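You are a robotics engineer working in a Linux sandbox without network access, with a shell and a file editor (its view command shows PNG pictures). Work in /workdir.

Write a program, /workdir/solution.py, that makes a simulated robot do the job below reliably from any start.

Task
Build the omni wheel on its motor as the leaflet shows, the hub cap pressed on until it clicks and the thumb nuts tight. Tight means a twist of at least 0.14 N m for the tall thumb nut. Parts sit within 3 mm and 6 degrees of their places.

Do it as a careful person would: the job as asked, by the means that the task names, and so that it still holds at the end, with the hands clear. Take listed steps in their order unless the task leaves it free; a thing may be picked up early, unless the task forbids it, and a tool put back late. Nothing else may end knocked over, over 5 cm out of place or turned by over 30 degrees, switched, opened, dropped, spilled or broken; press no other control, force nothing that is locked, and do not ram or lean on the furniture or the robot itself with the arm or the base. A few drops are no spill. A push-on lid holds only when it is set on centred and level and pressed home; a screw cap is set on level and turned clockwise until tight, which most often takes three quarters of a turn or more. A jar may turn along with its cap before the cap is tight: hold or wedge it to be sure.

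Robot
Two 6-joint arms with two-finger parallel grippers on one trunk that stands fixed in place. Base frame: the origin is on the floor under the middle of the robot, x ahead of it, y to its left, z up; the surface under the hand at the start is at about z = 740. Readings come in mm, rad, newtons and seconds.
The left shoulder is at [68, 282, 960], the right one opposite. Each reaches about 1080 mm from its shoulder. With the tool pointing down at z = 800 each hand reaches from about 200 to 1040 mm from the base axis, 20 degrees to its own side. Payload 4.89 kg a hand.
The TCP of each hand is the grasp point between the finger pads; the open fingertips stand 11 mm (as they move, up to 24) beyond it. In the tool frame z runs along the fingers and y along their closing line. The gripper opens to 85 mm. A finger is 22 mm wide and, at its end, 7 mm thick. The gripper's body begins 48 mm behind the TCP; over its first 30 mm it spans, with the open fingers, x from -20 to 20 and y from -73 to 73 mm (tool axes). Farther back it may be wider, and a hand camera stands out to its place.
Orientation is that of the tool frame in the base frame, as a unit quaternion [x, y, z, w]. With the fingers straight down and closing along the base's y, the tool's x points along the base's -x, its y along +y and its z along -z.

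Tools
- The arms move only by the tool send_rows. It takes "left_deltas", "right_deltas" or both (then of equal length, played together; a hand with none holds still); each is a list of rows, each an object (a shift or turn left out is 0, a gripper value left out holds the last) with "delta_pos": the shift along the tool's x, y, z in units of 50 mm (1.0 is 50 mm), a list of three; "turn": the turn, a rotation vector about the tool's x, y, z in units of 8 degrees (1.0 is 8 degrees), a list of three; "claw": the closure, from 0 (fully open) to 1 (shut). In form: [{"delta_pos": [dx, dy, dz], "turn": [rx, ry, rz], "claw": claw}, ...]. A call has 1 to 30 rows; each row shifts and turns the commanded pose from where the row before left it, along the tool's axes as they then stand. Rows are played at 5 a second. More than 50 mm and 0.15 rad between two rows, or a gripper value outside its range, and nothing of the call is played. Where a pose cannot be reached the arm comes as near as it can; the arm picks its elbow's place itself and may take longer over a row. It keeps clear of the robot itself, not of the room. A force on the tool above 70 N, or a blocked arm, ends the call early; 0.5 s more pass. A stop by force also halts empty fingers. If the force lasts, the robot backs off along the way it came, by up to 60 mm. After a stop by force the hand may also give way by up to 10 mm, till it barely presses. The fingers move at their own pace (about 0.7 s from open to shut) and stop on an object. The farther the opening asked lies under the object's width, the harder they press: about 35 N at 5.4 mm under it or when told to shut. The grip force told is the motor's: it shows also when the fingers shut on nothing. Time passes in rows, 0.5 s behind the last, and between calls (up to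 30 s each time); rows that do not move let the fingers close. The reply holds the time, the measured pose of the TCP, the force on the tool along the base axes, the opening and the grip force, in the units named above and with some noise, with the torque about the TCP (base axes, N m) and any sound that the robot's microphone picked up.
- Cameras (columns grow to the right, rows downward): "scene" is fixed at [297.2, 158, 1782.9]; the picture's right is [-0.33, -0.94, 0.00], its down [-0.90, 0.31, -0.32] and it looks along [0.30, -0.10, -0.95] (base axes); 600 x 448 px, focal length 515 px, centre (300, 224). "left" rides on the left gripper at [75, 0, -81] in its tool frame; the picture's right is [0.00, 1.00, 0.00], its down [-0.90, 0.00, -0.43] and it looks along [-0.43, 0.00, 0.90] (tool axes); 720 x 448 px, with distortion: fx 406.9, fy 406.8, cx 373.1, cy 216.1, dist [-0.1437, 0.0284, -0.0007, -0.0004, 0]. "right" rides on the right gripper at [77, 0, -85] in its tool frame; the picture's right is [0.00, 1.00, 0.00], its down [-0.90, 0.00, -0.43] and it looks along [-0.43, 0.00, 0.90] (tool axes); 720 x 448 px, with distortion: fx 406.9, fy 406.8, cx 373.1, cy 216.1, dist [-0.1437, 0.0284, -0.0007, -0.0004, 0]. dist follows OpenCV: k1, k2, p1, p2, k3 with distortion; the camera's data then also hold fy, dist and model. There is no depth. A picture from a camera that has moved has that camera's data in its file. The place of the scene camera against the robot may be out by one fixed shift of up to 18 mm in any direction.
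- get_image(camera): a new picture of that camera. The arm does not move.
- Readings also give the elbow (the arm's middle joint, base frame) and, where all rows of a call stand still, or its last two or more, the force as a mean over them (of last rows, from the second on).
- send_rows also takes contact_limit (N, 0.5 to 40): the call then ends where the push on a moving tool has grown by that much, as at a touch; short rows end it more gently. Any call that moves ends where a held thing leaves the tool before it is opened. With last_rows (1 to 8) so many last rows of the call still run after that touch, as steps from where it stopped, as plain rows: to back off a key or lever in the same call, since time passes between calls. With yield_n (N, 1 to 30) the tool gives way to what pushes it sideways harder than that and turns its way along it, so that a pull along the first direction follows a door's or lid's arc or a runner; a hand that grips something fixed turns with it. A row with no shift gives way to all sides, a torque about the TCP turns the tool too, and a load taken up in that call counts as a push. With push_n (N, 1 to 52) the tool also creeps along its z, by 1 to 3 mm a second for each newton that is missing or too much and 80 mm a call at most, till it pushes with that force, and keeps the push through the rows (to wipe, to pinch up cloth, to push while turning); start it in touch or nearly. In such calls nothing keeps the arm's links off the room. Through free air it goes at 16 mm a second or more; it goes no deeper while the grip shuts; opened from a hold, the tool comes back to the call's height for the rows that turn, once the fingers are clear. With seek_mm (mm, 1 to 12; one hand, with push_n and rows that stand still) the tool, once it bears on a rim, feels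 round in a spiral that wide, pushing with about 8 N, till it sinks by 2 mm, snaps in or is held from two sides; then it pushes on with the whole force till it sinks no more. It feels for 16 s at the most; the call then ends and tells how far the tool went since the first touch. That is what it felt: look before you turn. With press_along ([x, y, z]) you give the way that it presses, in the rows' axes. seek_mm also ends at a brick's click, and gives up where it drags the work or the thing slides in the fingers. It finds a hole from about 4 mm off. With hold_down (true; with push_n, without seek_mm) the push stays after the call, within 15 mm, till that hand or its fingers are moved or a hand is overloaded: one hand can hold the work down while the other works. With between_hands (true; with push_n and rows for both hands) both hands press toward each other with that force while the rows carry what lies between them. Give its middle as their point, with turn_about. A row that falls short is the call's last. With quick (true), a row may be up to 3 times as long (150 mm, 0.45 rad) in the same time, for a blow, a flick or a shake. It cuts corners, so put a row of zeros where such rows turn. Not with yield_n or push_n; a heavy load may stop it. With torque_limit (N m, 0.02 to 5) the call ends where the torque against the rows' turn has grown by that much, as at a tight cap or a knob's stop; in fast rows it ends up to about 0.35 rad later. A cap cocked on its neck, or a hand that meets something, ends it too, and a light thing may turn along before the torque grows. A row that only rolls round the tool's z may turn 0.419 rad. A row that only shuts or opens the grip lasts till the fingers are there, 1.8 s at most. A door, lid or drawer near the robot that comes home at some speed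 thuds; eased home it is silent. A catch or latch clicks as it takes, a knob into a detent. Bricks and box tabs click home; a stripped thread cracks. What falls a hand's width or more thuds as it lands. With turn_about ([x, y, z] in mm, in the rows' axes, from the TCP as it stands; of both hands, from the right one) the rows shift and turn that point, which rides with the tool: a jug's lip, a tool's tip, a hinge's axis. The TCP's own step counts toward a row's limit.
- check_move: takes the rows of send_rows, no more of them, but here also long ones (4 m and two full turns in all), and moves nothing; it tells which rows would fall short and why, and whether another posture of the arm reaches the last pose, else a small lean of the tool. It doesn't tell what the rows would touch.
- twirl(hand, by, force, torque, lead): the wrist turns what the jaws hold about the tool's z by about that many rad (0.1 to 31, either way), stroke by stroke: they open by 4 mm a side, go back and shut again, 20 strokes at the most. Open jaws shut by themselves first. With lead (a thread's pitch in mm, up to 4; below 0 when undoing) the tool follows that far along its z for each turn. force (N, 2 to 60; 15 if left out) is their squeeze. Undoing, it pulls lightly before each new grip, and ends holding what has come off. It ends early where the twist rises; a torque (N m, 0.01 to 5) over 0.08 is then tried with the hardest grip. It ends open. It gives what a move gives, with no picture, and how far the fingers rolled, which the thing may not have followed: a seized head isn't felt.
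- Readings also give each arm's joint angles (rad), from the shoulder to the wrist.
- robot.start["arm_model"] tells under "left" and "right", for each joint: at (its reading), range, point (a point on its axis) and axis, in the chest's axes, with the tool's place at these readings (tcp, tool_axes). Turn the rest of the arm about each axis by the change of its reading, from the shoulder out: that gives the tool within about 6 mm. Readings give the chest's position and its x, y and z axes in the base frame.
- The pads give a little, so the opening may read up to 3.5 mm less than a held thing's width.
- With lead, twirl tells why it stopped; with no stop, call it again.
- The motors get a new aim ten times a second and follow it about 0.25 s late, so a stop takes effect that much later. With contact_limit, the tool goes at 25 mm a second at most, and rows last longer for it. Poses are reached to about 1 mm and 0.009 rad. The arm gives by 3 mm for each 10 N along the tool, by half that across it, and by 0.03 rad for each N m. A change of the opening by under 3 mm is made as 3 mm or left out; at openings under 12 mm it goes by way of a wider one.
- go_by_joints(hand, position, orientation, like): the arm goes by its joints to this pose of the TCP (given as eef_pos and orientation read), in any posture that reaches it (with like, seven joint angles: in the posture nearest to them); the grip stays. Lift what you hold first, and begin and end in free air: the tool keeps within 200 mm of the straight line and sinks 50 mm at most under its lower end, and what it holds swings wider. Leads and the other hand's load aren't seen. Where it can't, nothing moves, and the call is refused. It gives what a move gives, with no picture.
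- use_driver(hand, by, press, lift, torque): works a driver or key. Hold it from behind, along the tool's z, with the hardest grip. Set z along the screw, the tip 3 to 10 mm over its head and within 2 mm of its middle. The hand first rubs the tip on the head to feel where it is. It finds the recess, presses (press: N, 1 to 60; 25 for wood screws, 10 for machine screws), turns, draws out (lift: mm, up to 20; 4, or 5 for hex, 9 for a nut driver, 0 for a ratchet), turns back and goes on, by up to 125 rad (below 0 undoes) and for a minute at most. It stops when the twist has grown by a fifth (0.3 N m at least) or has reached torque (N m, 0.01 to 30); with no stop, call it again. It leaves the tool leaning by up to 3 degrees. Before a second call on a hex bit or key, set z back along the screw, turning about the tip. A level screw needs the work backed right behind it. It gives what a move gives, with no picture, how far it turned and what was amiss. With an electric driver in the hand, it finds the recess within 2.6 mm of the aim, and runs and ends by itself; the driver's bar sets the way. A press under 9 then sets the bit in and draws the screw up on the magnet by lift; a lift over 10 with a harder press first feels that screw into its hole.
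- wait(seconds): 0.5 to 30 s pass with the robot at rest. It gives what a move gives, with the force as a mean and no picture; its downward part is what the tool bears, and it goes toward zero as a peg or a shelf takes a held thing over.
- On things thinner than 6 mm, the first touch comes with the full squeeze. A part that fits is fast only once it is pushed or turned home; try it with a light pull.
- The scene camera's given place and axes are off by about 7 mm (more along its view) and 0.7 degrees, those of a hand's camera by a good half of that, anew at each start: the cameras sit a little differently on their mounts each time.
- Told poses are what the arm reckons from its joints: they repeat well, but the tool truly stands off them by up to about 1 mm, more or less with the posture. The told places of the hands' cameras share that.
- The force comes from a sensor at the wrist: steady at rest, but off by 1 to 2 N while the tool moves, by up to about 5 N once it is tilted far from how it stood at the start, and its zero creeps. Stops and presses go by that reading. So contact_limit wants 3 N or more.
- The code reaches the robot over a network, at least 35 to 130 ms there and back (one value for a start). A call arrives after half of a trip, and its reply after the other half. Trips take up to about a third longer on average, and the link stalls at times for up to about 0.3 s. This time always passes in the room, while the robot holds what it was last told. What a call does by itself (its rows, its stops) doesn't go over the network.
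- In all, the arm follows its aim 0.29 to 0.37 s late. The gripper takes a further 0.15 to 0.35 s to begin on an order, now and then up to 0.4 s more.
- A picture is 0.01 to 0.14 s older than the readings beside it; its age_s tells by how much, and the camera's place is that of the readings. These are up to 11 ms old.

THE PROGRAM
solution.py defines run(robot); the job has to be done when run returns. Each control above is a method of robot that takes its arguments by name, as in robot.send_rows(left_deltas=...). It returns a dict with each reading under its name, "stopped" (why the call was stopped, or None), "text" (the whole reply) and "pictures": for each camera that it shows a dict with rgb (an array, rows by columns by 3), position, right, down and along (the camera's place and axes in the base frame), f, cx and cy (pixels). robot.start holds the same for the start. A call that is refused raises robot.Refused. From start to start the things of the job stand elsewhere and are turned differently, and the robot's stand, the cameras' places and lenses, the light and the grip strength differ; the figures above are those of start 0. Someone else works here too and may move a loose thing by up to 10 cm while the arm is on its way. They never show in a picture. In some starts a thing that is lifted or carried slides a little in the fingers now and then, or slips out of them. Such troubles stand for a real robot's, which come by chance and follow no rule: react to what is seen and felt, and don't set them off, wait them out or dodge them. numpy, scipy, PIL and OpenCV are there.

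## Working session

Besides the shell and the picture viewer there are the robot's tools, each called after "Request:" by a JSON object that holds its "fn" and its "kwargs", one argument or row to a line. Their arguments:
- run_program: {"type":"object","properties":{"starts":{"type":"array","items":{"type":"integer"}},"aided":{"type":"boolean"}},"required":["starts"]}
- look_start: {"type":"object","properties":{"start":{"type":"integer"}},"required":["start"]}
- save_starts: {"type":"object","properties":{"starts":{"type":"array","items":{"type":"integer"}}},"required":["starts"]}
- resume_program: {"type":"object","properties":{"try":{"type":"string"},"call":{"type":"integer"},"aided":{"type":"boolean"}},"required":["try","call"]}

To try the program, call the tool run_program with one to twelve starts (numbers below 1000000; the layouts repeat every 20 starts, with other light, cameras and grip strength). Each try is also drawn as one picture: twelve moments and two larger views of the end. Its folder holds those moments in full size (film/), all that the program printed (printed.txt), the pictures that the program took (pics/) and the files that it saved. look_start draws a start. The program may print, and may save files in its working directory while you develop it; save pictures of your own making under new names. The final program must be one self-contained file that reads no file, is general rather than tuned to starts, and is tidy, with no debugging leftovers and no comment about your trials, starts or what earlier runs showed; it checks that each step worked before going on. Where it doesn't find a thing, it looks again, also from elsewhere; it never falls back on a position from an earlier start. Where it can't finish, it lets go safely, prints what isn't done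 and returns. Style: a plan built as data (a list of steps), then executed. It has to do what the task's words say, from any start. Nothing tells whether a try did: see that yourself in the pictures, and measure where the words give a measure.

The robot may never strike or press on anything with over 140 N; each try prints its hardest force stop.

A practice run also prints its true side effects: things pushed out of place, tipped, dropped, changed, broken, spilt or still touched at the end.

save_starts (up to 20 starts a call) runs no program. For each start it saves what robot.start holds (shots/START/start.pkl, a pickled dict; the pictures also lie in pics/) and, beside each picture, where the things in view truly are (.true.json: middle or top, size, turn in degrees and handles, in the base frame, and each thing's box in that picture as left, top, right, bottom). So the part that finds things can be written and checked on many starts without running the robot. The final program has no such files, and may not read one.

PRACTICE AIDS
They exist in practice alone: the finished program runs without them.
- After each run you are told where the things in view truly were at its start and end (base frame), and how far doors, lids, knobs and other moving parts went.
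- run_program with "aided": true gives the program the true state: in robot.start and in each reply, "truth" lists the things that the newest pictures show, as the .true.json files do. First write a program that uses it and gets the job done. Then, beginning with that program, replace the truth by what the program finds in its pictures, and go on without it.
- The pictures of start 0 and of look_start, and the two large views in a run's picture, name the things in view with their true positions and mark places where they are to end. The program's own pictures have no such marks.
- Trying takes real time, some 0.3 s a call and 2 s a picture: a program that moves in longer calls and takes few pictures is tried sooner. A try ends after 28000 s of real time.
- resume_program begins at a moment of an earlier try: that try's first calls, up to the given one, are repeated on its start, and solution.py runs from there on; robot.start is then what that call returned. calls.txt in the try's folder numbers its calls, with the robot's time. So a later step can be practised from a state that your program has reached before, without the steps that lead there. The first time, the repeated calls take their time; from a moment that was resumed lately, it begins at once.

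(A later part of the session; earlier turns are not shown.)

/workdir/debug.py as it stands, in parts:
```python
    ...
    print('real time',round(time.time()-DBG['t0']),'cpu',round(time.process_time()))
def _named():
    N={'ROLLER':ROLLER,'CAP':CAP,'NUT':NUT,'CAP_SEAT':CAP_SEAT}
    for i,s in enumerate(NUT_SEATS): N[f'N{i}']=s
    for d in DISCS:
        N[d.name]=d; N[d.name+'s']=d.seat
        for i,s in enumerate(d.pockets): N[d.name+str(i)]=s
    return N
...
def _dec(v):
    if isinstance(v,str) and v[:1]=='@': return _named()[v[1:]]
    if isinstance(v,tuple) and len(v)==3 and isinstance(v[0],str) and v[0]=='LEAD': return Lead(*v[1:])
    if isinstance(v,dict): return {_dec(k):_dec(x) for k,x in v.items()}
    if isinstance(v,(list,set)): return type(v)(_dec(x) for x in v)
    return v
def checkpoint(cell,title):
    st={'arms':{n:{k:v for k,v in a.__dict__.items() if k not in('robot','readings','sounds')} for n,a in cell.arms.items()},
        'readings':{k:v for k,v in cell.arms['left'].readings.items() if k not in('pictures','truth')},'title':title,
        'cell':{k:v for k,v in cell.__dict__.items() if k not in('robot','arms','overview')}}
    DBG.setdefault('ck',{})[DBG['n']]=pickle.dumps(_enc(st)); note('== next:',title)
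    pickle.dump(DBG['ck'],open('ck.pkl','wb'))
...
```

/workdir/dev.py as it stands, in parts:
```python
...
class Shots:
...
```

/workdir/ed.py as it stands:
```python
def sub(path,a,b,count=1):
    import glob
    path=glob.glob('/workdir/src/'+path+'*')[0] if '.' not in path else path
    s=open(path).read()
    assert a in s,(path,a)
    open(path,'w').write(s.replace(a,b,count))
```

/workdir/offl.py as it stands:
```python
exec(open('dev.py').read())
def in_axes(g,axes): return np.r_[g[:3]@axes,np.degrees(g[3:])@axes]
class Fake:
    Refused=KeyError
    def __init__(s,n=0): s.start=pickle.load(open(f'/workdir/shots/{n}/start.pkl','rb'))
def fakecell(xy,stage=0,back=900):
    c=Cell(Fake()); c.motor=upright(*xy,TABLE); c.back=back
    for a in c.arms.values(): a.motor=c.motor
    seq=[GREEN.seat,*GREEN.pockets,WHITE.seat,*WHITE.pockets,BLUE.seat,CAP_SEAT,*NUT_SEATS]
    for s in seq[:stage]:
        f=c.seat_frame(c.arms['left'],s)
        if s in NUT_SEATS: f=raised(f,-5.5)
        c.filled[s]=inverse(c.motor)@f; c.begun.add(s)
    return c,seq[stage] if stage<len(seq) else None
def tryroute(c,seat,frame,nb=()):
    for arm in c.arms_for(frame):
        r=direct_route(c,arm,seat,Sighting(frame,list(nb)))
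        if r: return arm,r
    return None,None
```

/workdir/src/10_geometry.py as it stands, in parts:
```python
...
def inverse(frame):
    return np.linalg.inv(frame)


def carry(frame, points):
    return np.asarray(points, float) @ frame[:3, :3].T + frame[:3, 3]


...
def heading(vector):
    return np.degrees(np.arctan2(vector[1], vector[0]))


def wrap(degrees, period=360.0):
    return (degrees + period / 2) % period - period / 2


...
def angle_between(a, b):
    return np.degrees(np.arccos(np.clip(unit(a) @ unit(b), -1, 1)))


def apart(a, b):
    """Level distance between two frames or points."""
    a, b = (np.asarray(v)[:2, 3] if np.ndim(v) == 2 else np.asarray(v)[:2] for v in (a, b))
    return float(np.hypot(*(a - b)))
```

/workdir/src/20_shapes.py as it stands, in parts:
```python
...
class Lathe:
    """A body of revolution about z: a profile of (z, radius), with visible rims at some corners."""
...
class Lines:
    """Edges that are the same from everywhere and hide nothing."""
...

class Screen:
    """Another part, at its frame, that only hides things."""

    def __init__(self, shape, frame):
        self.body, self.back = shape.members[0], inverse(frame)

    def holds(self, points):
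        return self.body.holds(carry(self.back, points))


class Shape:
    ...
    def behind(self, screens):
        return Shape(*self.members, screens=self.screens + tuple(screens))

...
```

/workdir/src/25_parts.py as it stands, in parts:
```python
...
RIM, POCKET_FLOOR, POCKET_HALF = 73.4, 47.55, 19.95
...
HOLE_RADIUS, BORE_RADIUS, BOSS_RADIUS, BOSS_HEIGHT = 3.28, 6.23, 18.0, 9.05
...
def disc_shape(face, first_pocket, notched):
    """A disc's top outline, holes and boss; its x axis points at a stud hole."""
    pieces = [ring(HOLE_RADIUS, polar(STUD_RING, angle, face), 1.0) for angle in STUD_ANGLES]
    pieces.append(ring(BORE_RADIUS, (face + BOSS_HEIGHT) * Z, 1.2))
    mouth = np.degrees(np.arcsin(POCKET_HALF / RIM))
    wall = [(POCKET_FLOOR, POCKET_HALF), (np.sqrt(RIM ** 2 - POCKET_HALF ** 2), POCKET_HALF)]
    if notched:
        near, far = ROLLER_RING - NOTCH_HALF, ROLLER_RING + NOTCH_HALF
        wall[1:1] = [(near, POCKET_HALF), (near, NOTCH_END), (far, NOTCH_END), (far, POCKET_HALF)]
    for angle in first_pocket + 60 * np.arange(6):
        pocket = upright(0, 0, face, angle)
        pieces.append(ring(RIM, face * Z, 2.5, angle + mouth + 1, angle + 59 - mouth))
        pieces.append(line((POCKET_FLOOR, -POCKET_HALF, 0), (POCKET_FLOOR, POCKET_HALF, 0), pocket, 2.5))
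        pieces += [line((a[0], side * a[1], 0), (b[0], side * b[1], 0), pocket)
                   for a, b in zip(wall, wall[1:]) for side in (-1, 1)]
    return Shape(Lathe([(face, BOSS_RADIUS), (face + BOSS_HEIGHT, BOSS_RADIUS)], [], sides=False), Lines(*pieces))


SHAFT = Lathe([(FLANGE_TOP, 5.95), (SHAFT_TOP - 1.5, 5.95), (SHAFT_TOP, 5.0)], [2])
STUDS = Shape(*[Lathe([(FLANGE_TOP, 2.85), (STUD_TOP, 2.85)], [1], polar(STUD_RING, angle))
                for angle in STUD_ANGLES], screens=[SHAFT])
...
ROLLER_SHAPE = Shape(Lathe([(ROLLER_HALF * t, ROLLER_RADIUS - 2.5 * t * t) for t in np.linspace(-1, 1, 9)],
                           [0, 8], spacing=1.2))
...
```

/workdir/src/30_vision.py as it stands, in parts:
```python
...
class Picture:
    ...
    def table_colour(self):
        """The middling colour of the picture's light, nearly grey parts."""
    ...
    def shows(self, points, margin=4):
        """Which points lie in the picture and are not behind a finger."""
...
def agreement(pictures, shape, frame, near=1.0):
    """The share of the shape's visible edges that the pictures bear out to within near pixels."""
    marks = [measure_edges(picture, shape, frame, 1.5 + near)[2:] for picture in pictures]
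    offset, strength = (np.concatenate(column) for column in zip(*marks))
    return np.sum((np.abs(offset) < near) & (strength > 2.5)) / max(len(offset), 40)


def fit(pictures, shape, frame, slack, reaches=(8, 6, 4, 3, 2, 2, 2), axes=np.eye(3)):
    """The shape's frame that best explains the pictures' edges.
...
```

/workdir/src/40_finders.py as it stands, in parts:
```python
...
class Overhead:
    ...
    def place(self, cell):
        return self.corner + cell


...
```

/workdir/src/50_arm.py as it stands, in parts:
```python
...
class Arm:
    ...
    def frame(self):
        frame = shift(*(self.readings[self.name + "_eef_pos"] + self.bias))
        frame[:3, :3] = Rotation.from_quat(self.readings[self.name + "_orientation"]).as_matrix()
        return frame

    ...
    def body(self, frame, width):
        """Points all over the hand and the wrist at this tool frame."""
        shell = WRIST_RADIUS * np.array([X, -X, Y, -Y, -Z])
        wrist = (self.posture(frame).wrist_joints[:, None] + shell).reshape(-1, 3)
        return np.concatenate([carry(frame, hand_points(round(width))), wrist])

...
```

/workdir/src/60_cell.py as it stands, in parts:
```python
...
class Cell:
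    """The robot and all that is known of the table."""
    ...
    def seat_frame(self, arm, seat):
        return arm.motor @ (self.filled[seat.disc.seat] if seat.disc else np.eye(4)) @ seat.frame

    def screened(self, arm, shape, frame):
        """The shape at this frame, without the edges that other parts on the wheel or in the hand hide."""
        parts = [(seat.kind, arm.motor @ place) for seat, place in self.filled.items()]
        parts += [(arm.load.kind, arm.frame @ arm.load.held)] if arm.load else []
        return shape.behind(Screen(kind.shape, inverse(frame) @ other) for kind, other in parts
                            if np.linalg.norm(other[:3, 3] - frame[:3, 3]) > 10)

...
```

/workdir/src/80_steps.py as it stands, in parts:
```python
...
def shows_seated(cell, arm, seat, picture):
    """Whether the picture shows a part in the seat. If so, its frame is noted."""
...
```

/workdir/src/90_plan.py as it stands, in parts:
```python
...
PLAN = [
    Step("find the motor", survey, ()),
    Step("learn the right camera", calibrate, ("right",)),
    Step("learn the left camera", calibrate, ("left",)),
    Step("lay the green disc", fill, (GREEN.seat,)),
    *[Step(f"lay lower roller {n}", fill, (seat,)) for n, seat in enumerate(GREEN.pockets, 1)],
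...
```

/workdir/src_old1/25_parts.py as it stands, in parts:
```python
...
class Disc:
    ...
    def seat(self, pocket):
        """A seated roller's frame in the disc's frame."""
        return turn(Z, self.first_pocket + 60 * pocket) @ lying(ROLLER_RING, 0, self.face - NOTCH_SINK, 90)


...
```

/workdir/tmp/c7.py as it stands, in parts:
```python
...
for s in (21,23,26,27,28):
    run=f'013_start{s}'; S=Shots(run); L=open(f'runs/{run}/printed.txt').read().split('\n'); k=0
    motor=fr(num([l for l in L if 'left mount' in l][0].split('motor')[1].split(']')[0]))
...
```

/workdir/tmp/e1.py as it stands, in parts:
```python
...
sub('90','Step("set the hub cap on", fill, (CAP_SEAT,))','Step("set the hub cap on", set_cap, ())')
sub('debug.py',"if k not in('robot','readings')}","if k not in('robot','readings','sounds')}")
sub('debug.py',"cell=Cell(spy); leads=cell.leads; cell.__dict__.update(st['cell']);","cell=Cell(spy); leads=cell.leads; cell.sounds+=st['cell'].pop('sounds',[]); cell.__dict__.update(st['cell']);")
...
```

```bash
cd /workdir && cp -r src src_old3 && python3 - <<'E'
from ed import sub
sub('20','''class Screen:
    """Another part, at its frame, that only hides things."""

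    def __init__(self, shape, frame):
        self.body, self.back = shape.members[0], inverse(frame)

    def holds(self, points):
        return self.body.holds(carry(self.back, points))
''','''class Slab:
    """The body of a disc between its six pockets; it only hides things."""

    def __init__(self, face, first_pocket):
        self.face, self.first_pocket = face, first_pocket

    def edges(self, eye):
        return []

    def holds(self, points):
        x, y, z = np.moveaxis(points, -1, 0)
        radius, angle = np.hypot(x, y), np.radians(wrap(heading((x, y)) - self.first_pocket, 60))
        in_pocket = (radius * np.cos(angle) > POCKET_FLOOR) & (radius * np.abs(np.sin(angle)) < POCKET_HALF)
        return (z > 0.1) & (z < self.face - 0.1) & (radius < RIM) & ~in_pocket


class Screen:
    """Another part, at its frame, that only hides things."""

    def __init__(self, shape, frame):
        self.members, self.back = shape.members, inverse(frame)

    def holds(self, points):
        points = carry(self.back, points)
        return np.any([member.holds(points) for member in self.members], axis=0)
''')
sub('25','''    return Shape(Lathe([(face, BOSS_RADIUS), (face + BOSS_HEIGHT, BOSS_RADIUS)], [], sides=False), Lines(*pieces))''',
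'''    boss = Lathe([(face, BOSS_RADIUS), (face + BOSS_HEIGHT, BOSS_RADIUS)], [], sides=False)
    return Shape(Slab(face, first_pocket), boss, Lines(*pieces))''')
sub('60','''        parts = [(seat.kind, arm.motor @ place) for seat, place in self.filled.items()]
        parts += [(arm.load.kind, arm.frame @ arm.load.held)] if arm.load else []
        return shape.behind(Screen(kind.shape, inverse(frame) @ other) for kind, other in parts
                            if np.linalg.norm(other[:3, 3] - frame[:3, 3]) > 10)''',
'''        parts = [(Shape(SHAFT, *STUDS.members), arm.motor)]
        parts += [(seat.kind.shape, arm.motor @ place) for seat, place in self.filled.items()]
        parts += [(arm.load.kind.shape, arm.frame @ arm.load.held)] if arm.load else []
        return shape.behind(Screen(part, inverse(frame) @ place) for part, place in parts
                            if np.linalg.norm(place[:3, 3] - frame[:3, 3]) > 10)''')
E
cat > seatset.py <<'E'
exec(open('offl.py').read())
import re,os,copy
_src=open('debug.py').read()
exec(_src[_src.index('def _named'):_src.index('def checkpoint')])
def state(run,n):
    ck=pickle.load(open(f'runs/{run}/ck.pkl','rb')); k=max(x for x in ck if x<=n)
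    st=_dec(pickle.loads(ck[k])); c=Cell(Fake()); c.__dict__.update({k:v for k,v in st['cell'].items() if k!='leads'})
    for n_,d in st['arms'].items(): c.arms[n_].__dict__.update(d)
    return c,st['title']
def things(S,p):
    t=S.S[p][0]['truth']; return t['things'] if isinstance(t,dict) else t
def cases(runs,word='roller'):
    for run in runs:
        S=Shots(run); done=set()
        for l in open(f'runs/{run}/printed.txt'):
            m=re.match(r'\[c(\d+) p(\d+) t\d+\] seated (.*?) (True|False)',l)
            if m and word in m[3] and int(m[2]) not in done:
                p=int(m[2]); done.add(p); c,title=state(run,int(m[1])); pic=S[p]
                arm=min(c.arms.values(),key=lambda a:np.abs(a.mount-S.S[p][3]).sum())
                step=[s for s in PLAN if s.title==title][0]
                yield run,p,c,arm,step,pic,m[3],l.strip()
RUNS14=['014_start%d'%s for s in (40,42,44,45,54,58)]
E
cat > tmp/d1.py <<'E'
exec(open('seatset.py').read())
LAST={}
def note(*a): LAST['a']=a
def tinted(pic):
    q=copy.copy(pic); rgb=pic.soft/pic.table_colour()*pic.table_colour().mean()
    q.soft=np.repeat(np.maximum(rgb[...,:1]-rgb[...,2:],0),3,-1).astype(np.float32); return q
out=[]
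for run,p,c,arm,step,pic,name,l in cases(RUNS14):
    seats=step.arguments[1].pockets if step.action is cover else [step.arguments[0]]
    for s in seats:
        r=[]
        for P in (pic,tinted(pic)):
            f=dict(c.filled); ok=shows_seated(c,arm,s,P); c.filled=f; a=LAST['a']; r+=[ok,*a[3],a[4],a[5]]
        out.append(r); print(run[-2:],p,step.title[4:],np.array(r))
out=np.array(out,float); print(out.mean(0),out.std(0),out.min(0),out.max(0),sep='\n')
E
time python3 tmp/d1.py
```

```text
40 17 lower roller 2 [ 0.   -0.73  0.01 -0.54  0.15  0.52  0.    0.    0.    0.    0.    0.  ]
40 20 lower roller 3 [ 0.   -0.38 -0.63  0.12  0.79  0.49  0.    0.    0.    0.    0.    0.  ]
40 23 lower roller 4 [ 0.   -0.03 -0.03  0.45  0.62  0.33  0.    0.    0.    0.    0.    0.  ]
40 26 lower roller 5 [ 0.   -0.    0.04  0.53  0.56  0.25  0.    0.    0.    0.    0.    0.  ]
40 29 lower roller 5 [ 0.   -0.17 -0.   -0.81  1.71  0.59  0.   -0.31  0.04 -1.03  3.75  0.54]
40 30 lower roller 5 [ 0.   -0.03 -0.01 -0.43  1.77  0.52  0.   -0.34  0.03 -0.5   3.61  0.52]
40 31 lower roller 6 [ 0.   -0.02  0.04  0.01  0.5   0.29  0.   -0.    0.   -0.74  0.19  0.05]
40 35 the white disc [ 1.    0.08 -0.31 -0.15  2.38  0.86  1.    0.15 -0.44 -0.24  1.52  0.83]
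40 35 the white disc [ 1.    0.24 -0.17  1.41  2.37  0.93  1.    0.23 -0.16  1.08  2.28  0.98]
40 35 the white disc [0. 0. 0. 0. 0. 0. 0. 0. 0. 0. 0. 0.]
40 35 the white disc [ 1.   -0.    0.03 -2.42  0.14  0.77  1.   -0.    0.02 -2.11  0.88  0.93]
40 35 the white disc [ 1.   -0.5  -0.12 -0.01  2.68  0.89  1.   -0.47 -0.12 -0.03  2.8   0.87]
40 35 the white disc [ 1.   -0.07 -0.03  0.01  0.57  0.92  1.   -0.02 -0.01  0.05  0.4   0.92]
40 36 the white disc [ 1.    0.   -0.32 -0.69  3.13  0.77  1.    0.02 -0.3  -0.9   2.4   0.81]
40 36 the white disc [ 1.    0.21 -0.26 -0.13  1.62  0.91  1.    0.16 -0.27 -0.11  0.75  0.89]
40 36 the white disc [ 1.   -0.35  0.46  0.99  2.57  0.85  1.   -0.3   0.48  1.32  3.    0.89]
40 36 the white disc [ 1.   -0.06  0.04 -1.62  0.54  0.82  1.   -0.07  0.01 -1.81  0.76  0.93]
40 36 the white disc [ 1.   -0.41 -0.15 -0.03  2.13  0.72  0.   -0.33 -0.15 -0.05  3.83  0.55]
40 36 the white disc [ 1.   -0.05 -0.11 -0.44  1.14  0.93  1.   -0.05 -0.09 -0.41  1.88  0.91]
40 44 upper roller 2 [ 0.   -0.03  0.03  1.43  0.52  0.28  0.   -0.05  0.02  0.25  0.98  0.17]
40 47 upper roller 3 [ 0.   -0.06 -0.05  1.45  1.46  0.28  0.   -0.03 -0.03 -0.6   0.39  0.27]
40 50 upper roller 4 [ 0.    0.04 -0.01  0.93  0.29  0.3   0.    0.01 -0.    0.68  0.21  0.03]
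40 56 upper roller 5 [ 0.   -0.02 -0.05 -0.03  0.79  0.36  0.   -0.   -0.01 -0.57  0.94  0.06]
40 59 upper roller 6 [ 0.    0.01 -0.   -0.25  0.29  0.31  0.    0.   -0.02 -3.31  0.03  0.11]
40 62 the blue disc [ 1.    0.02 -0.09  0.11  1.05  0.75  1.    0.03 -0.06  0.04  0.85  0.78]
40 62 the blue disc [ 1.    0.02 -0.06  1.66  0.88  0.84  1.    0.03 -0.04  1.81  1.19  0.95]
40 62 the blue disc [0. 0. 0. 0. 0. 0. 0. 0. 0. 0. 0. 0.]
40 62 the blue disc [ 1.   -0.01  0.02 -0.94  0.48  0.7   1.   -0.06  0.06  0.02  0.47  0.89]
40 62 the blue disc [ 1.    0.16 -0.03  1.09  1.06  0.72  1.    0.13 -0.15  0.82  1.33  0.9 ]
40 62 the blue disc [ 1.   -0.04 -0.02  1.83  1.21  0.75  1.   -0.01 -0.11  1.63  0.94  0.8 ]
40 63 the blue disc [ 1.    0.   -0.02 -0.49  2.15  0.74  1.   -0.02 -0.19 -0.5   1.35  0.92]
40 63 the blue disc [1.   0.05 0.02 1.   1.78 0.77 1.   0.05 0.1  0.74 1.   0.9 ]
40 63 the blue disc [ 1.    0.   -0.06  1.54  0.88  0.76  1.    0.1   0.07  0.49  0.75  0.9 ]
40 63 the blue disc [ 1.   -0.1   0.19  0.43  1.53  0.86  1.   -0.17  0.   -0.63  1.47  0.98]
40 63 the blue disc [ 1.   -0.06 -0.06  0.89  1.34  0.78  1.   -0.18 -0.06  0.72  0.82  0.78]
40 63 the blue disc [ 1.   -0.34 -0.24  1.08  1.51  0.86  1.   -0.31 -0.24  1.06  1.65  0.93]
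42 17 lower roller 2 [ 0.   -0.49  0.01 -1.52  1.05  0.52  0.   -0.    0.    0.4   0.    0.01]
42 20 lower roller 3 [ 0.   -0.06 -0.13 -0.46  0.99  0.36  0.   -0.01  0.    1.02  0.11  0.02]
42 23 lower roller 4 [0.   0.07 0.06 1.63 0.71 0.26 0.   0.   0.   0.   0.   0.  ]
42 26 lower roller 5 [ 0.   -0.01  0.12  0.59  0.44  0.15  0.    0.    0.    0.    0.    0.  ]
42 29 lower roller 6 [ 0.   -0.    0.   -0.25  0.06  0.31  0.    0.   -0.   -0.01  0.    0.  ]
42 32 the white disc [1.   0.01 0.31 0.46 0.77 0.88 1.   0.04 0.17 0.33 0.72 0.84]
42 32 the white disc [ 1.    0.25 -0.26 -0.61  1.24  0.86  1.    0.26 -0.28 -1.08  1.6   0.99]
42 32 the white disc [0. 0. 0. 0. 0. 0. 0. 0. 0. 0. 0. 0.]
42 32 the white disc [ 1.    0.02 -0.01  0.45  0.8   0.81  1.   -0.05 -0.05  0.47  1.48  0.97]
42 32 the white disc [ 1.   -0.03 -0.02 -0.78  0.35  0.84  1.    0.06 -0.02 -0.8   0.15  0.78]
42 32 the white disc [ 1.    0.02 -0.07 -0.12  0.41  0.91  1.   -0.03 -0.05 -0.02  1.08  0.86]
42 33 the white disc [1.   0.04 0.17 0.95 0.41 0.82 1.   0.05 0.17 0.64 1.33 0.73]
42 33 the white disc [ 1.    0.16 -0.3  -0.23  1.52  0.9   1.    0.14 -0.36  0.02  0.45  0.88]
42 33 the white disc [ 1.   -0.03  0.15 -0.6   0.66  0.94  1.   -0.06  0.18 -0.38  0.86  0.92]
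42 33 the white disc [ 1.   -0.08 -0.05 -0.22  1.33  0.86  1.   -0.1  -0.06 -0.51  0.44  0.92]
42 33 the white disc [ 1.    0.08  0.01 -1.22  0.92  0.85  1.    0.01  0.03 -1.22  0.83  0.76]
42 33 the white disc [ 1.    0.01 -0.01 -0.27  0.75  0.86  1.   -0.03 -0.03 -0.35  0.71  0.81]
42 39 upper roller 2 [ 0.   -0.1   0.02  0.48  2.39  0.3   0.   -0.11  0.04 -1.61  0.93  0.25]
42 42 upper roller 2 [ 1.    0.13 -0.07  0.22  1.68  0.63  1.    0.2  -0.1  -0.01  2.48  0.81]
42 43 upper roller 2 [ 1.    0.12 -0.07 -0.12  1.28  0.69  1.    0.23 -0.13 -0.14  2.99  0.9 ]
42 44 upper roller 2 [ 1.    0.09 -0.05  0.05  1.17  0.63  1.    0.17 -0.05 -0.24  2.46  0.82]
42 45 upper roller 2 [ 1.    0.18 -0.11 -0.12  1.64  0.81  1.    0.2  -0.11 -0.15  2.2   0.92]
44 20 lower roller 2 [ 0.   -0.26  0.03 -0.96  2.84  0.29  0.    0.    0.    0.    0.    0.  ]
44 23 lower roller 3 [ 0.   -0.07  0.03 -0.95  0.62  0.32  0.    0.    0.    0.    0.    0.  ]
44 29 lower roller 4 [ 0.    0.02  0.01  1.27  2.09  0.28  0.    0.   -0.    0.19  0.02  0.  ]
44 32 lower roller 5 [0.   0.   0.03 1.14 0.16 0.17 0.   0.   0.   0.   0.   0.  ]
44 36 lower roller 6 [ 0.   -0.01  0.01  1.15  0.64  0.18  0.   -0.    0.    0.02  0.    0.  ]
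44 39 the white disc [ 1.   -0.11  0.15 -1.24  0.85  0.85  1.   -0.09  0.14 -1.3   1.52  0.81]
44 39 the white disc [ 1.   -0.05  0.08  0.92  0.6   0.84  1.   -0.05  0.07  0.69  0.96  1.  ]
44 39 the white disc [0. 0. 0. 0. 0. 0. 0. 0. 0. 0. 0. 0.]
44 39 the white disc [ 1.   -0.18  0.07  0.14  1.68  0.75  1.   -0.23  0.06  0.23  1.45  0.79]
44 39 the white disc [ 1.   -0.2  -0.19  0.78  0.41  0.94  1.   -0.07 -0.17  0.71  0.43  0.86]
44 39 the white disc [ 1.    0.04  0.    0.3   0.09  0.87  1.   -0.01 -0.02  0.38  0.28  0.84]
44 40 the white disc [ 1.    0.04  0.07 -1.02  0.29  0.94  1.    0.01  0.08 -1.14  0.78  0.85]
44 40 the white disc [1.   0.03 0.09 1.27 1.37 0.94 1.   0.   0.1  1.15 0.53 0.88]
44 40 the white disc [ 1.   -0.21  0.09 -0.98  0.44  0.95  1.   -0.24  0.13 -0.08  0.51  0.92]
44 40 the white disc [ 1.   -0.29 -0.05 -0.22  1.18  0.95  1.   -0.27 -0.03 -0.22  1.08  0.83]
44 40 the white disc [ 1.   -0.02 -0.12  0.91  0.98  0.92  1.   -0.13 -0.12  0.8   0.63  0.8 ]
44 40 the white disc [ 1.    0.04 -0.04  0.7   0.2   0.87  1.    0.01  0.01  0.7   0.52  0.77]
44 46 upper roller 2 [ 0.   -0.06  0.03 -0.13  1.3   0.27  0.   -0.09  0.05 -0.83  1.57  0.13]
44 49 upper roller 3 [ 0.   -0.02  0.   -0.11  0.46  0.27  0.    0.02 -0.   -2.1   0.5   0.13]
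44 52 upper roller 4 [ 0.    0.02 -0.   -1.42  0.78  0.26  0.   -0.01  0.   -0.45  0.12  0.07]
44 55 upper roller 5 [ 0.   -0.   -0.01 -0.14  0.75  0.29  0.   -0.   -0.01 -0.75  0.32  0.07]
44 58 upper roller 6 [ 0.    0.03 -0.02 -0.19  0.67  0.28  0.    0.01 -0.02 -3.65  0.18  0.07]
44 61 upper roller 6 [ 1.    0.17  0.09 -1.03  2.51  0.64  1.    0.17  0.15 -0.96  1.74  0.76]
44 62 upper roller 6 [ 1.    0.08  0.06 -0.46  1.11  0.83  1.    0.12  0.1  -0.48  1.06  0.96]
44 63 the blue disc [ 1.    0.03  0.25 -1.42  2.02  0.62  1.    0.02  0.32 -1.52  2.02  0.74]
44 63 the blue disc [ 1.   -0.05  0.07 -1.57  0.75  0.81  1.   -0.02  0.09 -1.59  0.49  0.97]
44 63 the blue disc [0. 0. 0. 0. 0. 0. 0. 0. 0. 0. 0. 0.]
44 63 the blue disc [ 1.   -0.02  0.    1.6   0.78  0.75  1.   -0.06  0.02  1.2   0.9   0.84]
44 63 the blue disc [ 1.    0.11  0.03 -0.58  0.15  0.76  1.    0.18 -0.08 -0.78  0.4   0.94]
44 63 the blue disc [ 1.    0.18  0.12 -1.34  1.73  0.75  1.    0.15  0.17 -1.25  1.19  0.87]
44 64 the blue disc [ 0.    0.04  0.12 -1.3   1.3   0.59  1.    0.03  0.34 -1.47  0.64  0.85]
44 64 the blue disc [ 1.    0.01 -0.03 -1.49  0.49  0.86  1.    0.02 -0.01 -1.78  0.4   0.9 ]
44 64 the blue disc [ 1.   -0.28  0.13 -0.23  0.84  0.63  1.   -0.37  0.14 -2.09  1.39  0.86]
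44 64 the blue disc [ 1.   -0.33  0.07  1.65  2.51  0.85  1.   -0.28 -0.12  0.72  0.57  0.76]
44 64 the blue disc [ 1.    0.25  0.09 -0.59  1.43  0.82  1.    0.17  0.04 -0.84  0.73  0.91]
44 64 the blue disc [ 1.    0.02  0.04 -1.2   0.44  0.68  1.    0.14  0.15 -1.13  1.05  0.82]
44 65 the blue disc [ 1.    0.07  0.1  -1.39  0.66  0.77  1.    0.05  0.04 -1.46  1.27  0.69]
44 65 the blue disc [ 1.    0.02 -0.24 -1.94  0.66  0.63  1.   -0.01 -0.32 -1.72  1.91  0.88]
44 65 the blue disc [ 0.    0.1   0.02  1.61  0.79  0.35  0.   -0.02  0.02  0.81  0.45  0.2 ]
44 65 the blue disc [ 0.    0.   -0.01  1.42  0.81  0.55  1.   -0.01  0.    1.4   0.39  0.68]
44 65 the blue disc [ 1.    0.17 -0.02  0.    2.6   0.78  1.    0.21 -0.03 -0.15  0.54  0.72]
44 65 the blue disc [ 1.    0.09  0.04 -0.68  0.99  0.7   1.    0.13  0.08 -0.64  1.55  0.83]
44 66 the blue disc [ 1.   -0.04  0.35 -0.99  1.04  0.87  1.   -0.07  0.29 -1.01  1.15  0.88]
44 66 the blue disc [ 1.   -0.14  0.13 -1.03  0.99  0.73  1.   -0.04  0.02 -1.15  2.18  0.88]
44 66 the blue disc [ 0.   -0.06  0.03  0.48  0.81  0.25  0.   -0.01  0.01  1.74  0.61  0.17]
44 66 the blue disc [ 0.   -0.01 -0.09  1.58  1.29  0.4   0.   -0.03 -0.03  1.41  0.97  0.33]
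44 66 the blue disc [ 1.    0.15  0.05 -0.29  2.15  0.78  1.    0.19  0.02 -0.39  0.45  0.82]
44 66 the blue disc [ 1.    0.16  0.27 -0.63  1.66  0.79  1.    0.07  0.21 -0.72  0.05  0.75]
45 17 lower roller 2 [ 0.   -0.02  0.01 -1.03  0.17  0.13  0.    0.    0.    0.    0.    0.  ]
45 21 lower roller 3 [ 0.    0.01 -0.   -1.99  0.43  0.09  0.    0.    0.    0.    0.    0.  ]
45 24 lower roller 4 [ 0.   -0.02 -0.02 -0.54  0.7   0.27  0.    0.    0.    0.    0.    0.  ]
45 30 lower roller 5 [ 0.    0.01 -0.03 -1.14  0.15  0.17  0.    0.    0.    0.    0.    0.  ]
45 33 lower roller 6 [ 0.    0.04 -0.02  1.4   0.45  0.23  0.    0.    0.    0.    0.    0.  ]
45 36 the white disc [ 0.   -0.02  0.02 -0.97  0.97  0.59  0.    0.1  -0.25 -0.94  3.85  0.4 ]
45 36 the white disc [ 0.   -0.02  0.04  1.72  0.54  0.53  0.   -0.01  0.03  1.75  0.53  0.58]
45 36 the white disc [0. 0. 0. 0. 0. 0. 0. 0. 0. 0. 0. 0.]
45 36 the white disc [ 1.   -0.06 -0.03  1.36  1.05  0.87  1.   -0.02 -0.04  1.25  1.57  0.72]
45 36 the white disc [ 1.   -0.16 -0.12  1.02  0.74  0.81  1.   -0.04 -0.08  0.98  0.97  0.73]
45 36 the white disc [ 1.   -0.02 -0.07  0.68  1.33  0.79  1.   -0.05 -0.1   0.68  1.4   0.75]
45 37 the white disc [ 1.   -0.   -0.4   0.21  3.31  0.83  1.    0.01 -0.28  0.33  2.87  0.78]
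45 37 the white disc [ 1.    0.26 -0.51 -2.8   2.52  0.7   0.    0.11 -0.22 -4.95  2.08  0.6 ]
45 37 the white disc [ 1.    0.31 -0.21 -0.66  1.02  0.95  1.    0.35 -0.25  0.1   0.53  0.95]
45 37 the white disc [ 1.   -0.06 -0.1   0.13  1.67  0.92  1.   -0.02 -0.03  0.12  0.4   0.89]
45 37 the white disc [ 1.    0.05 -0.04  0.19  0.89  0.77  1.   -0.03 -0.01  0.16  0.65  0.66]
45 37 the white disc [ 1.    0.   -0.03  0.27  0.66  0.84  1.    0.01  0.03  0.31  0.31  0.73]
45 44 upper roller 1 [ 0.   -0.01 -0.03 -1.37  0.75  0.53  1.   -0.   -0.33 -1.54  2.98  0.78]
45 45 upper roller 1 [ 1.    0.01 -0.17 -0.39  1.5   0.73  1.   -0.01 -0.26 -0.35  2.73  0.91]
45 46 upper roller 1 [ 1.    0.02 -0.23 -1.32  2.84  0.65  1.    0.03 -0.24 -1.49  3.18  0.62]
45 47 upper roller 1 [ 1.    0.01 -0.15 -0.48  1.75  0.67  1.   -0.   -0.23 -0.44  2.69  0.89]
54 17 lower roller 2 [ 0.   -0.38  0.03  0.61  3.76  0.42  0.   -0.   -0.   -0.04  0.01  0.  ]
54 20 lower roller 3 [0.   0.03 0.01 0.09 0.25 0.18 0.   0.   0.   0.   0.   0.  ]
54 23 lower roller 4 [ 0.   -0.   -0.    1.97  1.59  0.28  0.   -0.    0.   -0.24  0.03  0.  ]
54 26 lower roller 5 [ 0.    0.   -0.02  0.04  0.11  0.23  0.    0.    0.    0.    0.    0.  ]
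54 29 lower roller 6 [ 0.   -0.01  0.01 -0.95  1.34  0.19  0.    0.   -0.   -0.    0.    0.  ]
54 32 the white disc [ 1.    0.07 -0.04  0.36  0.48  0.8   1.    0.13 -0.15  0.27  0.46  0.82]
54 32 the white disc [ 1.   -0.05 -0.01  0.28  3.02  0.71  1.   -0.18  0.18  0.99  1.46  0.77]
54 32 the white disc [0. 0. 0. 0. 0. 0. 0. 0. 0. 0. 0. 0.]
54 32 the white disc [ 1.    0.1  -0.06 -1.58  2.2   0.63  1.    0.28 -0.07 -1.66  2.06  0.68]
54 32 the white disc [ 1.    0.65  0.13 -1.15  0.25  0.9   1.    0.7   0.1  -1.22  0.33  0.91]
54 32 the white disc [ 1.    0.2   0.36 -0.16  3.39  0.88  1.    0.14  0.26 -0.2   2.72  0.64]
54 33 the white disc [ 1.    0.02 -0.21 -0.63  2.04  0.88  1.   -0.   -0.22 -0.73  1.23  0.86]
54 33 the white disc [ 1.   -0.21  0.24 -1.23  1.06  0.92  1.   -0.19  0.27 -1.21  3.51  0.86]
54 33 the white disc [ 1.    0.31 -0.6  -0.65  2.89  0.98  1.    0.32 -0.51  0.25  3.04  0.95]
54 33 the white disc [ 1.    0.42 -0.05  0.51  2.37  0.79  1.    0.32  0.01  0.14  1.05  0.9 ]
54 33 the white disc [ 1.    0.25  0.12 -0.08  1.92  0.82  1.    0.15  0.09 -0.29  0.64  0.78]
54 33 the white disc [ 1.    0.11  0.17 -0.29  2.1   0.74  1.    0.07  0.13 -0.43  1.21  0.68]
54 39 upper roller 2 [ 0.   -0.09  0.02  1.05  1.41  0.46  0.   -0.06  0.02 -0.69  0.93  0.21]
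54 42 upper roller 2 [ 1.    0.13 -0.04 -0.54  2.88  0.68  1.    0.24 -0.16 -0.54  2.53  0.86]
54 43 upper roller 2 [ 1.    0.17 -0.09 -0.01  1.9   0.84  1.    0.2  -0.11 -0.    2.23  0.94]
54 44 upper roller 3 [ 0.   -0.18 -0.12 -0.51  3.21  0.35  0.   -0.15 -0.11 -0.75  2.83  0.21]
54 49 upper roller 4 [ 0.    0.05  0.01 -0.03  0.71  0.33  0.   -0.   -0.    0.4   0.06  0.06]
54 52 upper roller 5 [ 0.   -0.01 -0.03  0.55  0.92  0.3   0.   -0.01 -0.01 -3.5   0.16  0.05]
54 56 upper roller 6 [ 0.    0.02 -0.02 -1.61  0.23  0.34  0.    0.   -0.02 -3.02  0.14  0.15]
54 59 the blue disc [ 1.    0.06  0.24 -0.33  2.05  0.66  1.    0.04  0.28 -0.42  2.45  0.73]
54 59 the blue disc [ 1.    0.07 -0.27 -0.94  0.95  0.76  1.    0.08 -0.21 -1.04  1.57  0.95]
54 59 the blue disc [0. 0. 0. 0. 0. 0. 0. 0. 0. 0. 0. 0.]
54 59 the blue disc [ 1.    0.18 -0.21  2.4   2.54  0.78  1.    0.09 -0.17  2.05  2.52  0.93]
54 59 the blue disc [ 1.   -0.02  0.05  1.77  0.24  0.64  1.    0.42 -0.12  2.03  3.64  0.71]
54 59 the blue disc [ 1.    0.04  0.01  1.87  0.3   0.74  1.    0.13 -0.03  1.68  1.85  0.84]
54 60 the blue disc [ 0.    0.03  0.17 -0.5   2.29  0.6   1.    0.09  0.42 -0.8   2.09  0.84]
54 60 the blue disc [ 1.    0.05 -0.27 -0.84  1.57  0.83  1.    0.07 -0.14 -1.31  1.35  0.91]
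54 60 the blue disc [ 1.   -0.14 -0.13  0.1   1.17  0.64  1.   -0.32 -0.11 -2.25  1.01  0.88]
54 60 the blue disc [ 1.    0.07 -0.14  1.29  0.98  0.84  1.    0.05 -0.18  0.48  1.78  0.79]
54 60 the blue disc [0.   0.11 0.07 1.13 1.41 0.6  1.   0.3  0.03 1.51 2.48 0.89]
54 60 the blue disc [1.   0.09 0.09 1.16 1.1  0.84 1.   0.22 0.15 1.11 0.93 0.93]
54 61 the blue disc [ 1.    0.22  0.26 -1.19  0.55  0.86  1.    0.2   0.25 -1.27  1.76  0.8 ]
54 61 the blue disc [ 1.    0.02 -0.43 -1.4   1.41  0.71  1.   -0.06 -0.45 -1.18  0.79  0.85]
54 61 the blue disc [ 0.    0.15  0.04 -0.15  1.53  0.35  0.    0.02  0.03  0.71  1.18  0.2 ]
54 61 the blue disc [ 1.    0.11 -0.08  1.55  1.85  0.7   1.    0.02 -0.03  1.98  0.48  0.88]
54 61 the blue disc [ 1.    0.21 -0.07  1.13  0.29  0.67  1.    0.36 -0.08  1.25  2.59  0.76]
54 61 the blue disc [1.   0.19 0.07 1.02 1.86 0.71 1.   0.17 0.04 1.03 1.93 0.82]
54 62 the blue disc [ 0.   -0.01  0.1   5.21  1.16  0.17  0.   -0.01  0.08  5.07  1.    0.1 ]
54 62 the blue disc [ 1.    0.01  0.04 -0.88  1.79  0.96  1.   -0.    0.05 -0.99  1.19  0.92]
54 62 the blue disc [ 1.   -0.2   0.15 -1.76  0.58  0.69  1.   -0.34  0.3  -1.8   0.13  0.86]
54 62 the blue disc [ 1.   -0.16 -0.23 -0.27  2.08  0.86  1.   -0.1  -0.28 -1.02  2.3   0.88]
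54 62 the blue disc [ 1.   -0.09 -0.22  1.3   2.25  0.93  1.   -0.08 -0.24  0.98  1.99  0.96]
54 62 the blue disc [ 1.    0.02 -0.01  0.37  1.32  0.88  1.   -0.01 -0.07  0.2   0.19  0.86]
58 17 lower roller 2 [ 0.   -0.19 -0.01  0.11  2.08  0.33  0.   -0.   -0.   -0.16  0.06  0.01]
58 20 lower roller 3 [ 0.    0.04 -0.02 -1.14  0.79  0.23  0.    0.    0.    0.    0.    0.  ]
58 23 lower roller 4 [0.   0.05 0.03 0.24 1.39 0.34 0.   0.   0.   0.   0.   0.  ]
58 26 lower roller 5 [ 0.    0.01 -0.    2.27  0.38  0.26  0.   -0.   -0.   -0.    0.    0.  ]
58 30 lower roller 6 [0.   0.1  0.21 0.48 3.64 0.4  0.   0.   0.   0.   0.   0.  ]
58 33 the white disc [ 1.   -0.02  0.27  0.41  1.68  0.73  1.   -0.02  0.25  0.22  2.22  0.7 ]
58 33 the white disc [ 1.    0.24 -0.2   1.61  1.49  0.83  1.    0.16 -0.09  1.96  2.21  0.92]
58 33 the white disc [0. 0. 0. 0. 0. 0. 0. 0. 0. 0. 0. 0.]
58 33 the white disc [ 1.   -0.04  0.06 -1.31  0.45  0.84  1.   -0.08  0.02 -1.62  0.58  0.98]
58 33 the white disc [ 1.    0.17  0.12 -1.31  0.36  0.95  1.    0.12  0.12 -1.34  0.24  0.94]
58 33 the white disc [ 1.    0.18  0.39 -0.45  3.43  0.94  1.    0.15  0.32 -0.53  3.16  0.81]
58 34 the white disc [ 1.    0.06  0.17 -0.06  0.39  0.87  1.    0.06  0.21 -0.24  0.18  0.81]
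58 34 the white disc [ 1.    0.21 -0.28  1.15  2.34  0.93  1.    0.19 -0.28  1.14  0.98  0.92]
58 34 the white disc [ 1.    0.3  -0.28 -0.32  1.34  0.98  1.    0.35 -0.34 -0.25  0.95  0.98]
58 34 the white disc [ 1.   -0.14 -0.04 -0.34  0.97  0.91  1.   -0.16 -0.06 -0.59  0.21  0.91]
58 34 the white disc [ 1.   -0.01 -0.02 -0.67  0.59  0.87  1.   -0.   -0.   -0.66  1.48  0.83]
58 34 the white disc [ 1.    0.08  0.1  -0.28  1.67  0.81  1.    0.07  0.13 -0.31  1.32  0.77]
58 40 upper roller 2 [ 0.   -0.09  0.07 -0.77  1.57  0.3   0.   -0.1   0.04 -0.28  1.63  0.17]
58 43 upper roller 3 [ 0.   -0.14 -0.09  0.28  2.52  0.39  0.   -0.12 -0.09 -1.39  1.57  0.21]
58 48 upper roller 4 [ 0.    0.01 -0.   -0.38  0.46  0.34  0.   -0.   -0.    0.88  0.15  0.07]
58 51 upper roller 5 [ 0.   -0.03 -0.08  1.43  0.76  0.27  0.   -0.01 -0.02 -2.79  0.32  0.05]
58 54 upper roller 6 [ 0.    0.01 -0.01  1.21  0.25  0.41  0.   -0.    0.   -1.14  0.35  0.1 ]
58 57 upper roller 6 [ 0.   -0.05 -0.02 -1.16  0.7   0.54  1.   -0.34 -0.19 -1.24  2.98  0.81]
58 58 upper roller 6 [ 0.   -0.15 -0.08 -0.18  1.92  0.59  1.   -0.3  -0.17 -0.26  4.18  0.83]
58 59 upper roller 6 [ 0.   -0.05 -0.04 -0.58  1.06  0.58  1.   -0.27 -0.18 -0.7   3.79  0.67]
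58 60 upper roller 6 [ 1.   -0.13 -0.07 -0.18  1.64  0.61  1.   -0.23 -0.15 -0.26  3.79  0.76]
[ 0.62  0.   -0.02  0.    1.2   0.62  0.65  0.01 -0.02 -0.22  1.1   0.58]
[0.49 0.15 0.15 1.05 0.85 0.28 0.48 0.15 0.15 1.13 1.05 0.38]
[ 0.   -0.73 -0.63 -2.8   0.    0.    0.   -0.47 -0.51 -4.95  0.    0.  ]
[1.   0.65 0.46 5.21 3.76 0.98 1.   0.7  0.48 5.07 4.18 1.  ]
real	0m21.407s
user	0m21.407s
sys	0m0.176s
```

```bash
cd /workdir && sed -i 's/k=max(x for x in ck if x<=n)/k=max(x for x in ck if x<n)/' seatset.py && cat > tmp/d1.py <<'E'
exec(open('seatset.py').read())
def tinted(pic):
    q=copy.copy(pic); rgb=pic.soft/pic.table_colour()*pic.table_colour().mean()
    q.soft=np.repeat(np.maximum(rgb[...,:1]-rgb[...,2:],0),3,-1).astype(np.float32); return q
rows=[]
for run,p,c,arm,step,pic,name,l in cases(RUNS14+['013_start%d'%s for s in (21,23,26,27,28,32)]):
    disc=step.arguments[1] if step.action is cover else step.arguments[0].disc
    rs=np.array([x['centre'] for x in things(Shots(run),p) if 'roller' in x['name']])
    for s in disc.pockets:
        e=c.seat_frame(arm,s)
        if not pic.shows(e[:3,3][None],40)[0]: continue
        d=np.linalg.norm(rs-e[:3,3],axis=1); pos=d.min()<3
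        main=step.action is not cover and s is step.arguments[0]
        shape=c.screened(arm,ROLLER_SHAPE,e); T=tinted(pic); r=[pos,main,int(run[-2:]),p,*((rs[d.argmin()]-e[:3,3])@e[:3,:3])]
        for P in (pic,T):
          for slack in ((.6,.6,1,2,2,2),):
            f=fit([P],shape,e,slack,(4,3,2,2,2)); r+=[agreement([P],shape,f),apart(f,e),f[2,3]-e[2,3],angle_between(f[:3,2],e[:3,2])]
        rows.append(r)
R=np.array(rows,float); np.save('tmp/d1.npy',R)
for name,m in (('main',(R[:,0]==1)&(R[:,1]==1)),('other',(R[:,0]==1)&(R[:,1]==0)),('neg',R[:,0]==0)):
    print(name,m.sum()); print(np.percentile(R[m][:,4:],[0,2,10,50,90,98,100],axis=0))
m=(R[:,0]==1)&(R[:,1]==1); print(R[m][np.argsort(R[m][:,11])[:8]])
E
time python3 tmp/d1.py
```

```text
main 90
[[-1.33 -1.46 -1.78  0.63  0.02 -0.94  0.04  0.74  0.05 -0.87  0.06]
 [-1.06 -1.27 -1.66  0.71  0.08 -0.72  0.06  0.76  0.07 -0.67  0.09]
 [-0.74 -1.01 -1.08  0.75  0.21 -0.47  0.14  0.83  0.22 -0.56  0.16]
 [-0.4   0.06 -0.15  0.9   0.46 -0.1   0.58  0.92  0.47 -0.06  0.48]
 [-0.13  1.1   0.84  0.96  0.8   0.63  1.33  0.97  0.88  0.77  1.13]
 [-0.06  1.23  1.27  0.98  1.21  0.89  1.69  0.97  1.4   1.07  1.38]
 [-0.03  1.94  1.53  0.98  1.32  0.94  1.96  0.97  1.47  1.2   1.56]]
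other 191
[[-1.31 -1.34 -1.87  0.5   0.03 -1.03  0.02  0.5   0.02 -1.06  0.06]
 [-0.98 -1.08 -1.69  0.64  0.06 -0.83  0.13  0.7   0.09 -0.92  0.1 ]
 [-0.72 -0.63 -1.07  0.75  0.15 -0.54  0.27  0.79  0.16 -0.68  0.19]
 [-0.41 -0.02 -0.03  0.89  0.42  0.    0.75  0.91  0.41 -0.16  0.59]
 [-0.1   1.01  0.94  0.97  0.8   0.64  1.35  0.97  0.8   0.4   1.51]
 [-0.07  1.31  1.36  0.99  1.06  0.9   1.88  0.99  1.08  0.62  2.52]
 [-0.03  1.53  1.53  1.    1.24  1.05  2.42  0.99  1.46  0.78  2.74]]
neg 127
[[ -1.33 -98.27 -55.27   0.06   0.03  -0.91   0.04   0.     0.    -0.43   0.  ]
 [ -1.31   6.99 -54.64   0.1    0.04  -0.54   0.09   0.     0.    -0.38   0.  ]
 [ -0.86   7.86 -53.81   0.17   0.08  -0.3    0.22   0.     0.    -0.21   0.  ]
 [ -0.42  30.14 -30.21   0.35   0.34   0.01   0.57   0.     0.01   0.     0.01]
 [ 26.87  31.9   53.34   0.54   1.12   0.43   1.37   0.23   0.49   0.03   0.61]
 [ 26.98  92.85  54.12   0.56   1.37   0.85   1.97   0.28   0.9    0.1    1.42]
 [ 41.66  93.85  54.45   0.58   1.41   1.13   3.35   0.33   0.99   0.19   1.77]]
[[ 1.    1.   27.   20.   -0.56  0.27  1.25  0.9   0.65  0.62  0.98  0.74  0.59  0.98  0.64]
 [ 1.    1.   32.   17.   -1.31  0.4   1.22  0.93  0.21 -0.    0.86  0.76  0.11  0.27  0.48]
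 [ 1.    1.   45.   46.   -0.36  0.06 -0.26  0.75  0.83 -0.63  1.74  0.76  1.   -0.54  0.8 ]
 [ 1.    1.   45.   36.   -0.94 -0.27  0.4   0.79  0.39  0.32  0.26  0.77  0.42  0.46  0.42]
 [ 1.    1.   42.   32.   -0.67 -0.53  0.53  0.92  0.16 -0.27  0.39  0.81  0.23 -0.06  0.42]
 [ 1.    1.   58.   33.   -0.55  0.41  1.36  0.93  0.82 -0.36  1.02  0.81  0.74 -0.25  1.56]
 [ 1.    1.   42.   39.   -0.14  0.2  -0.02  0.82  0.29 -0.32  0.04  0.81  0.28 -0.63  0.27]
 [ 1.    1.   45.   44.   -0.36  0.06 -0.26  0.75  0.95 -0.69  1.07  0.82  0.88 -0.69  1.18]]
real	0m31.014s
user	0m30.163s
sys	0m1.024s
```

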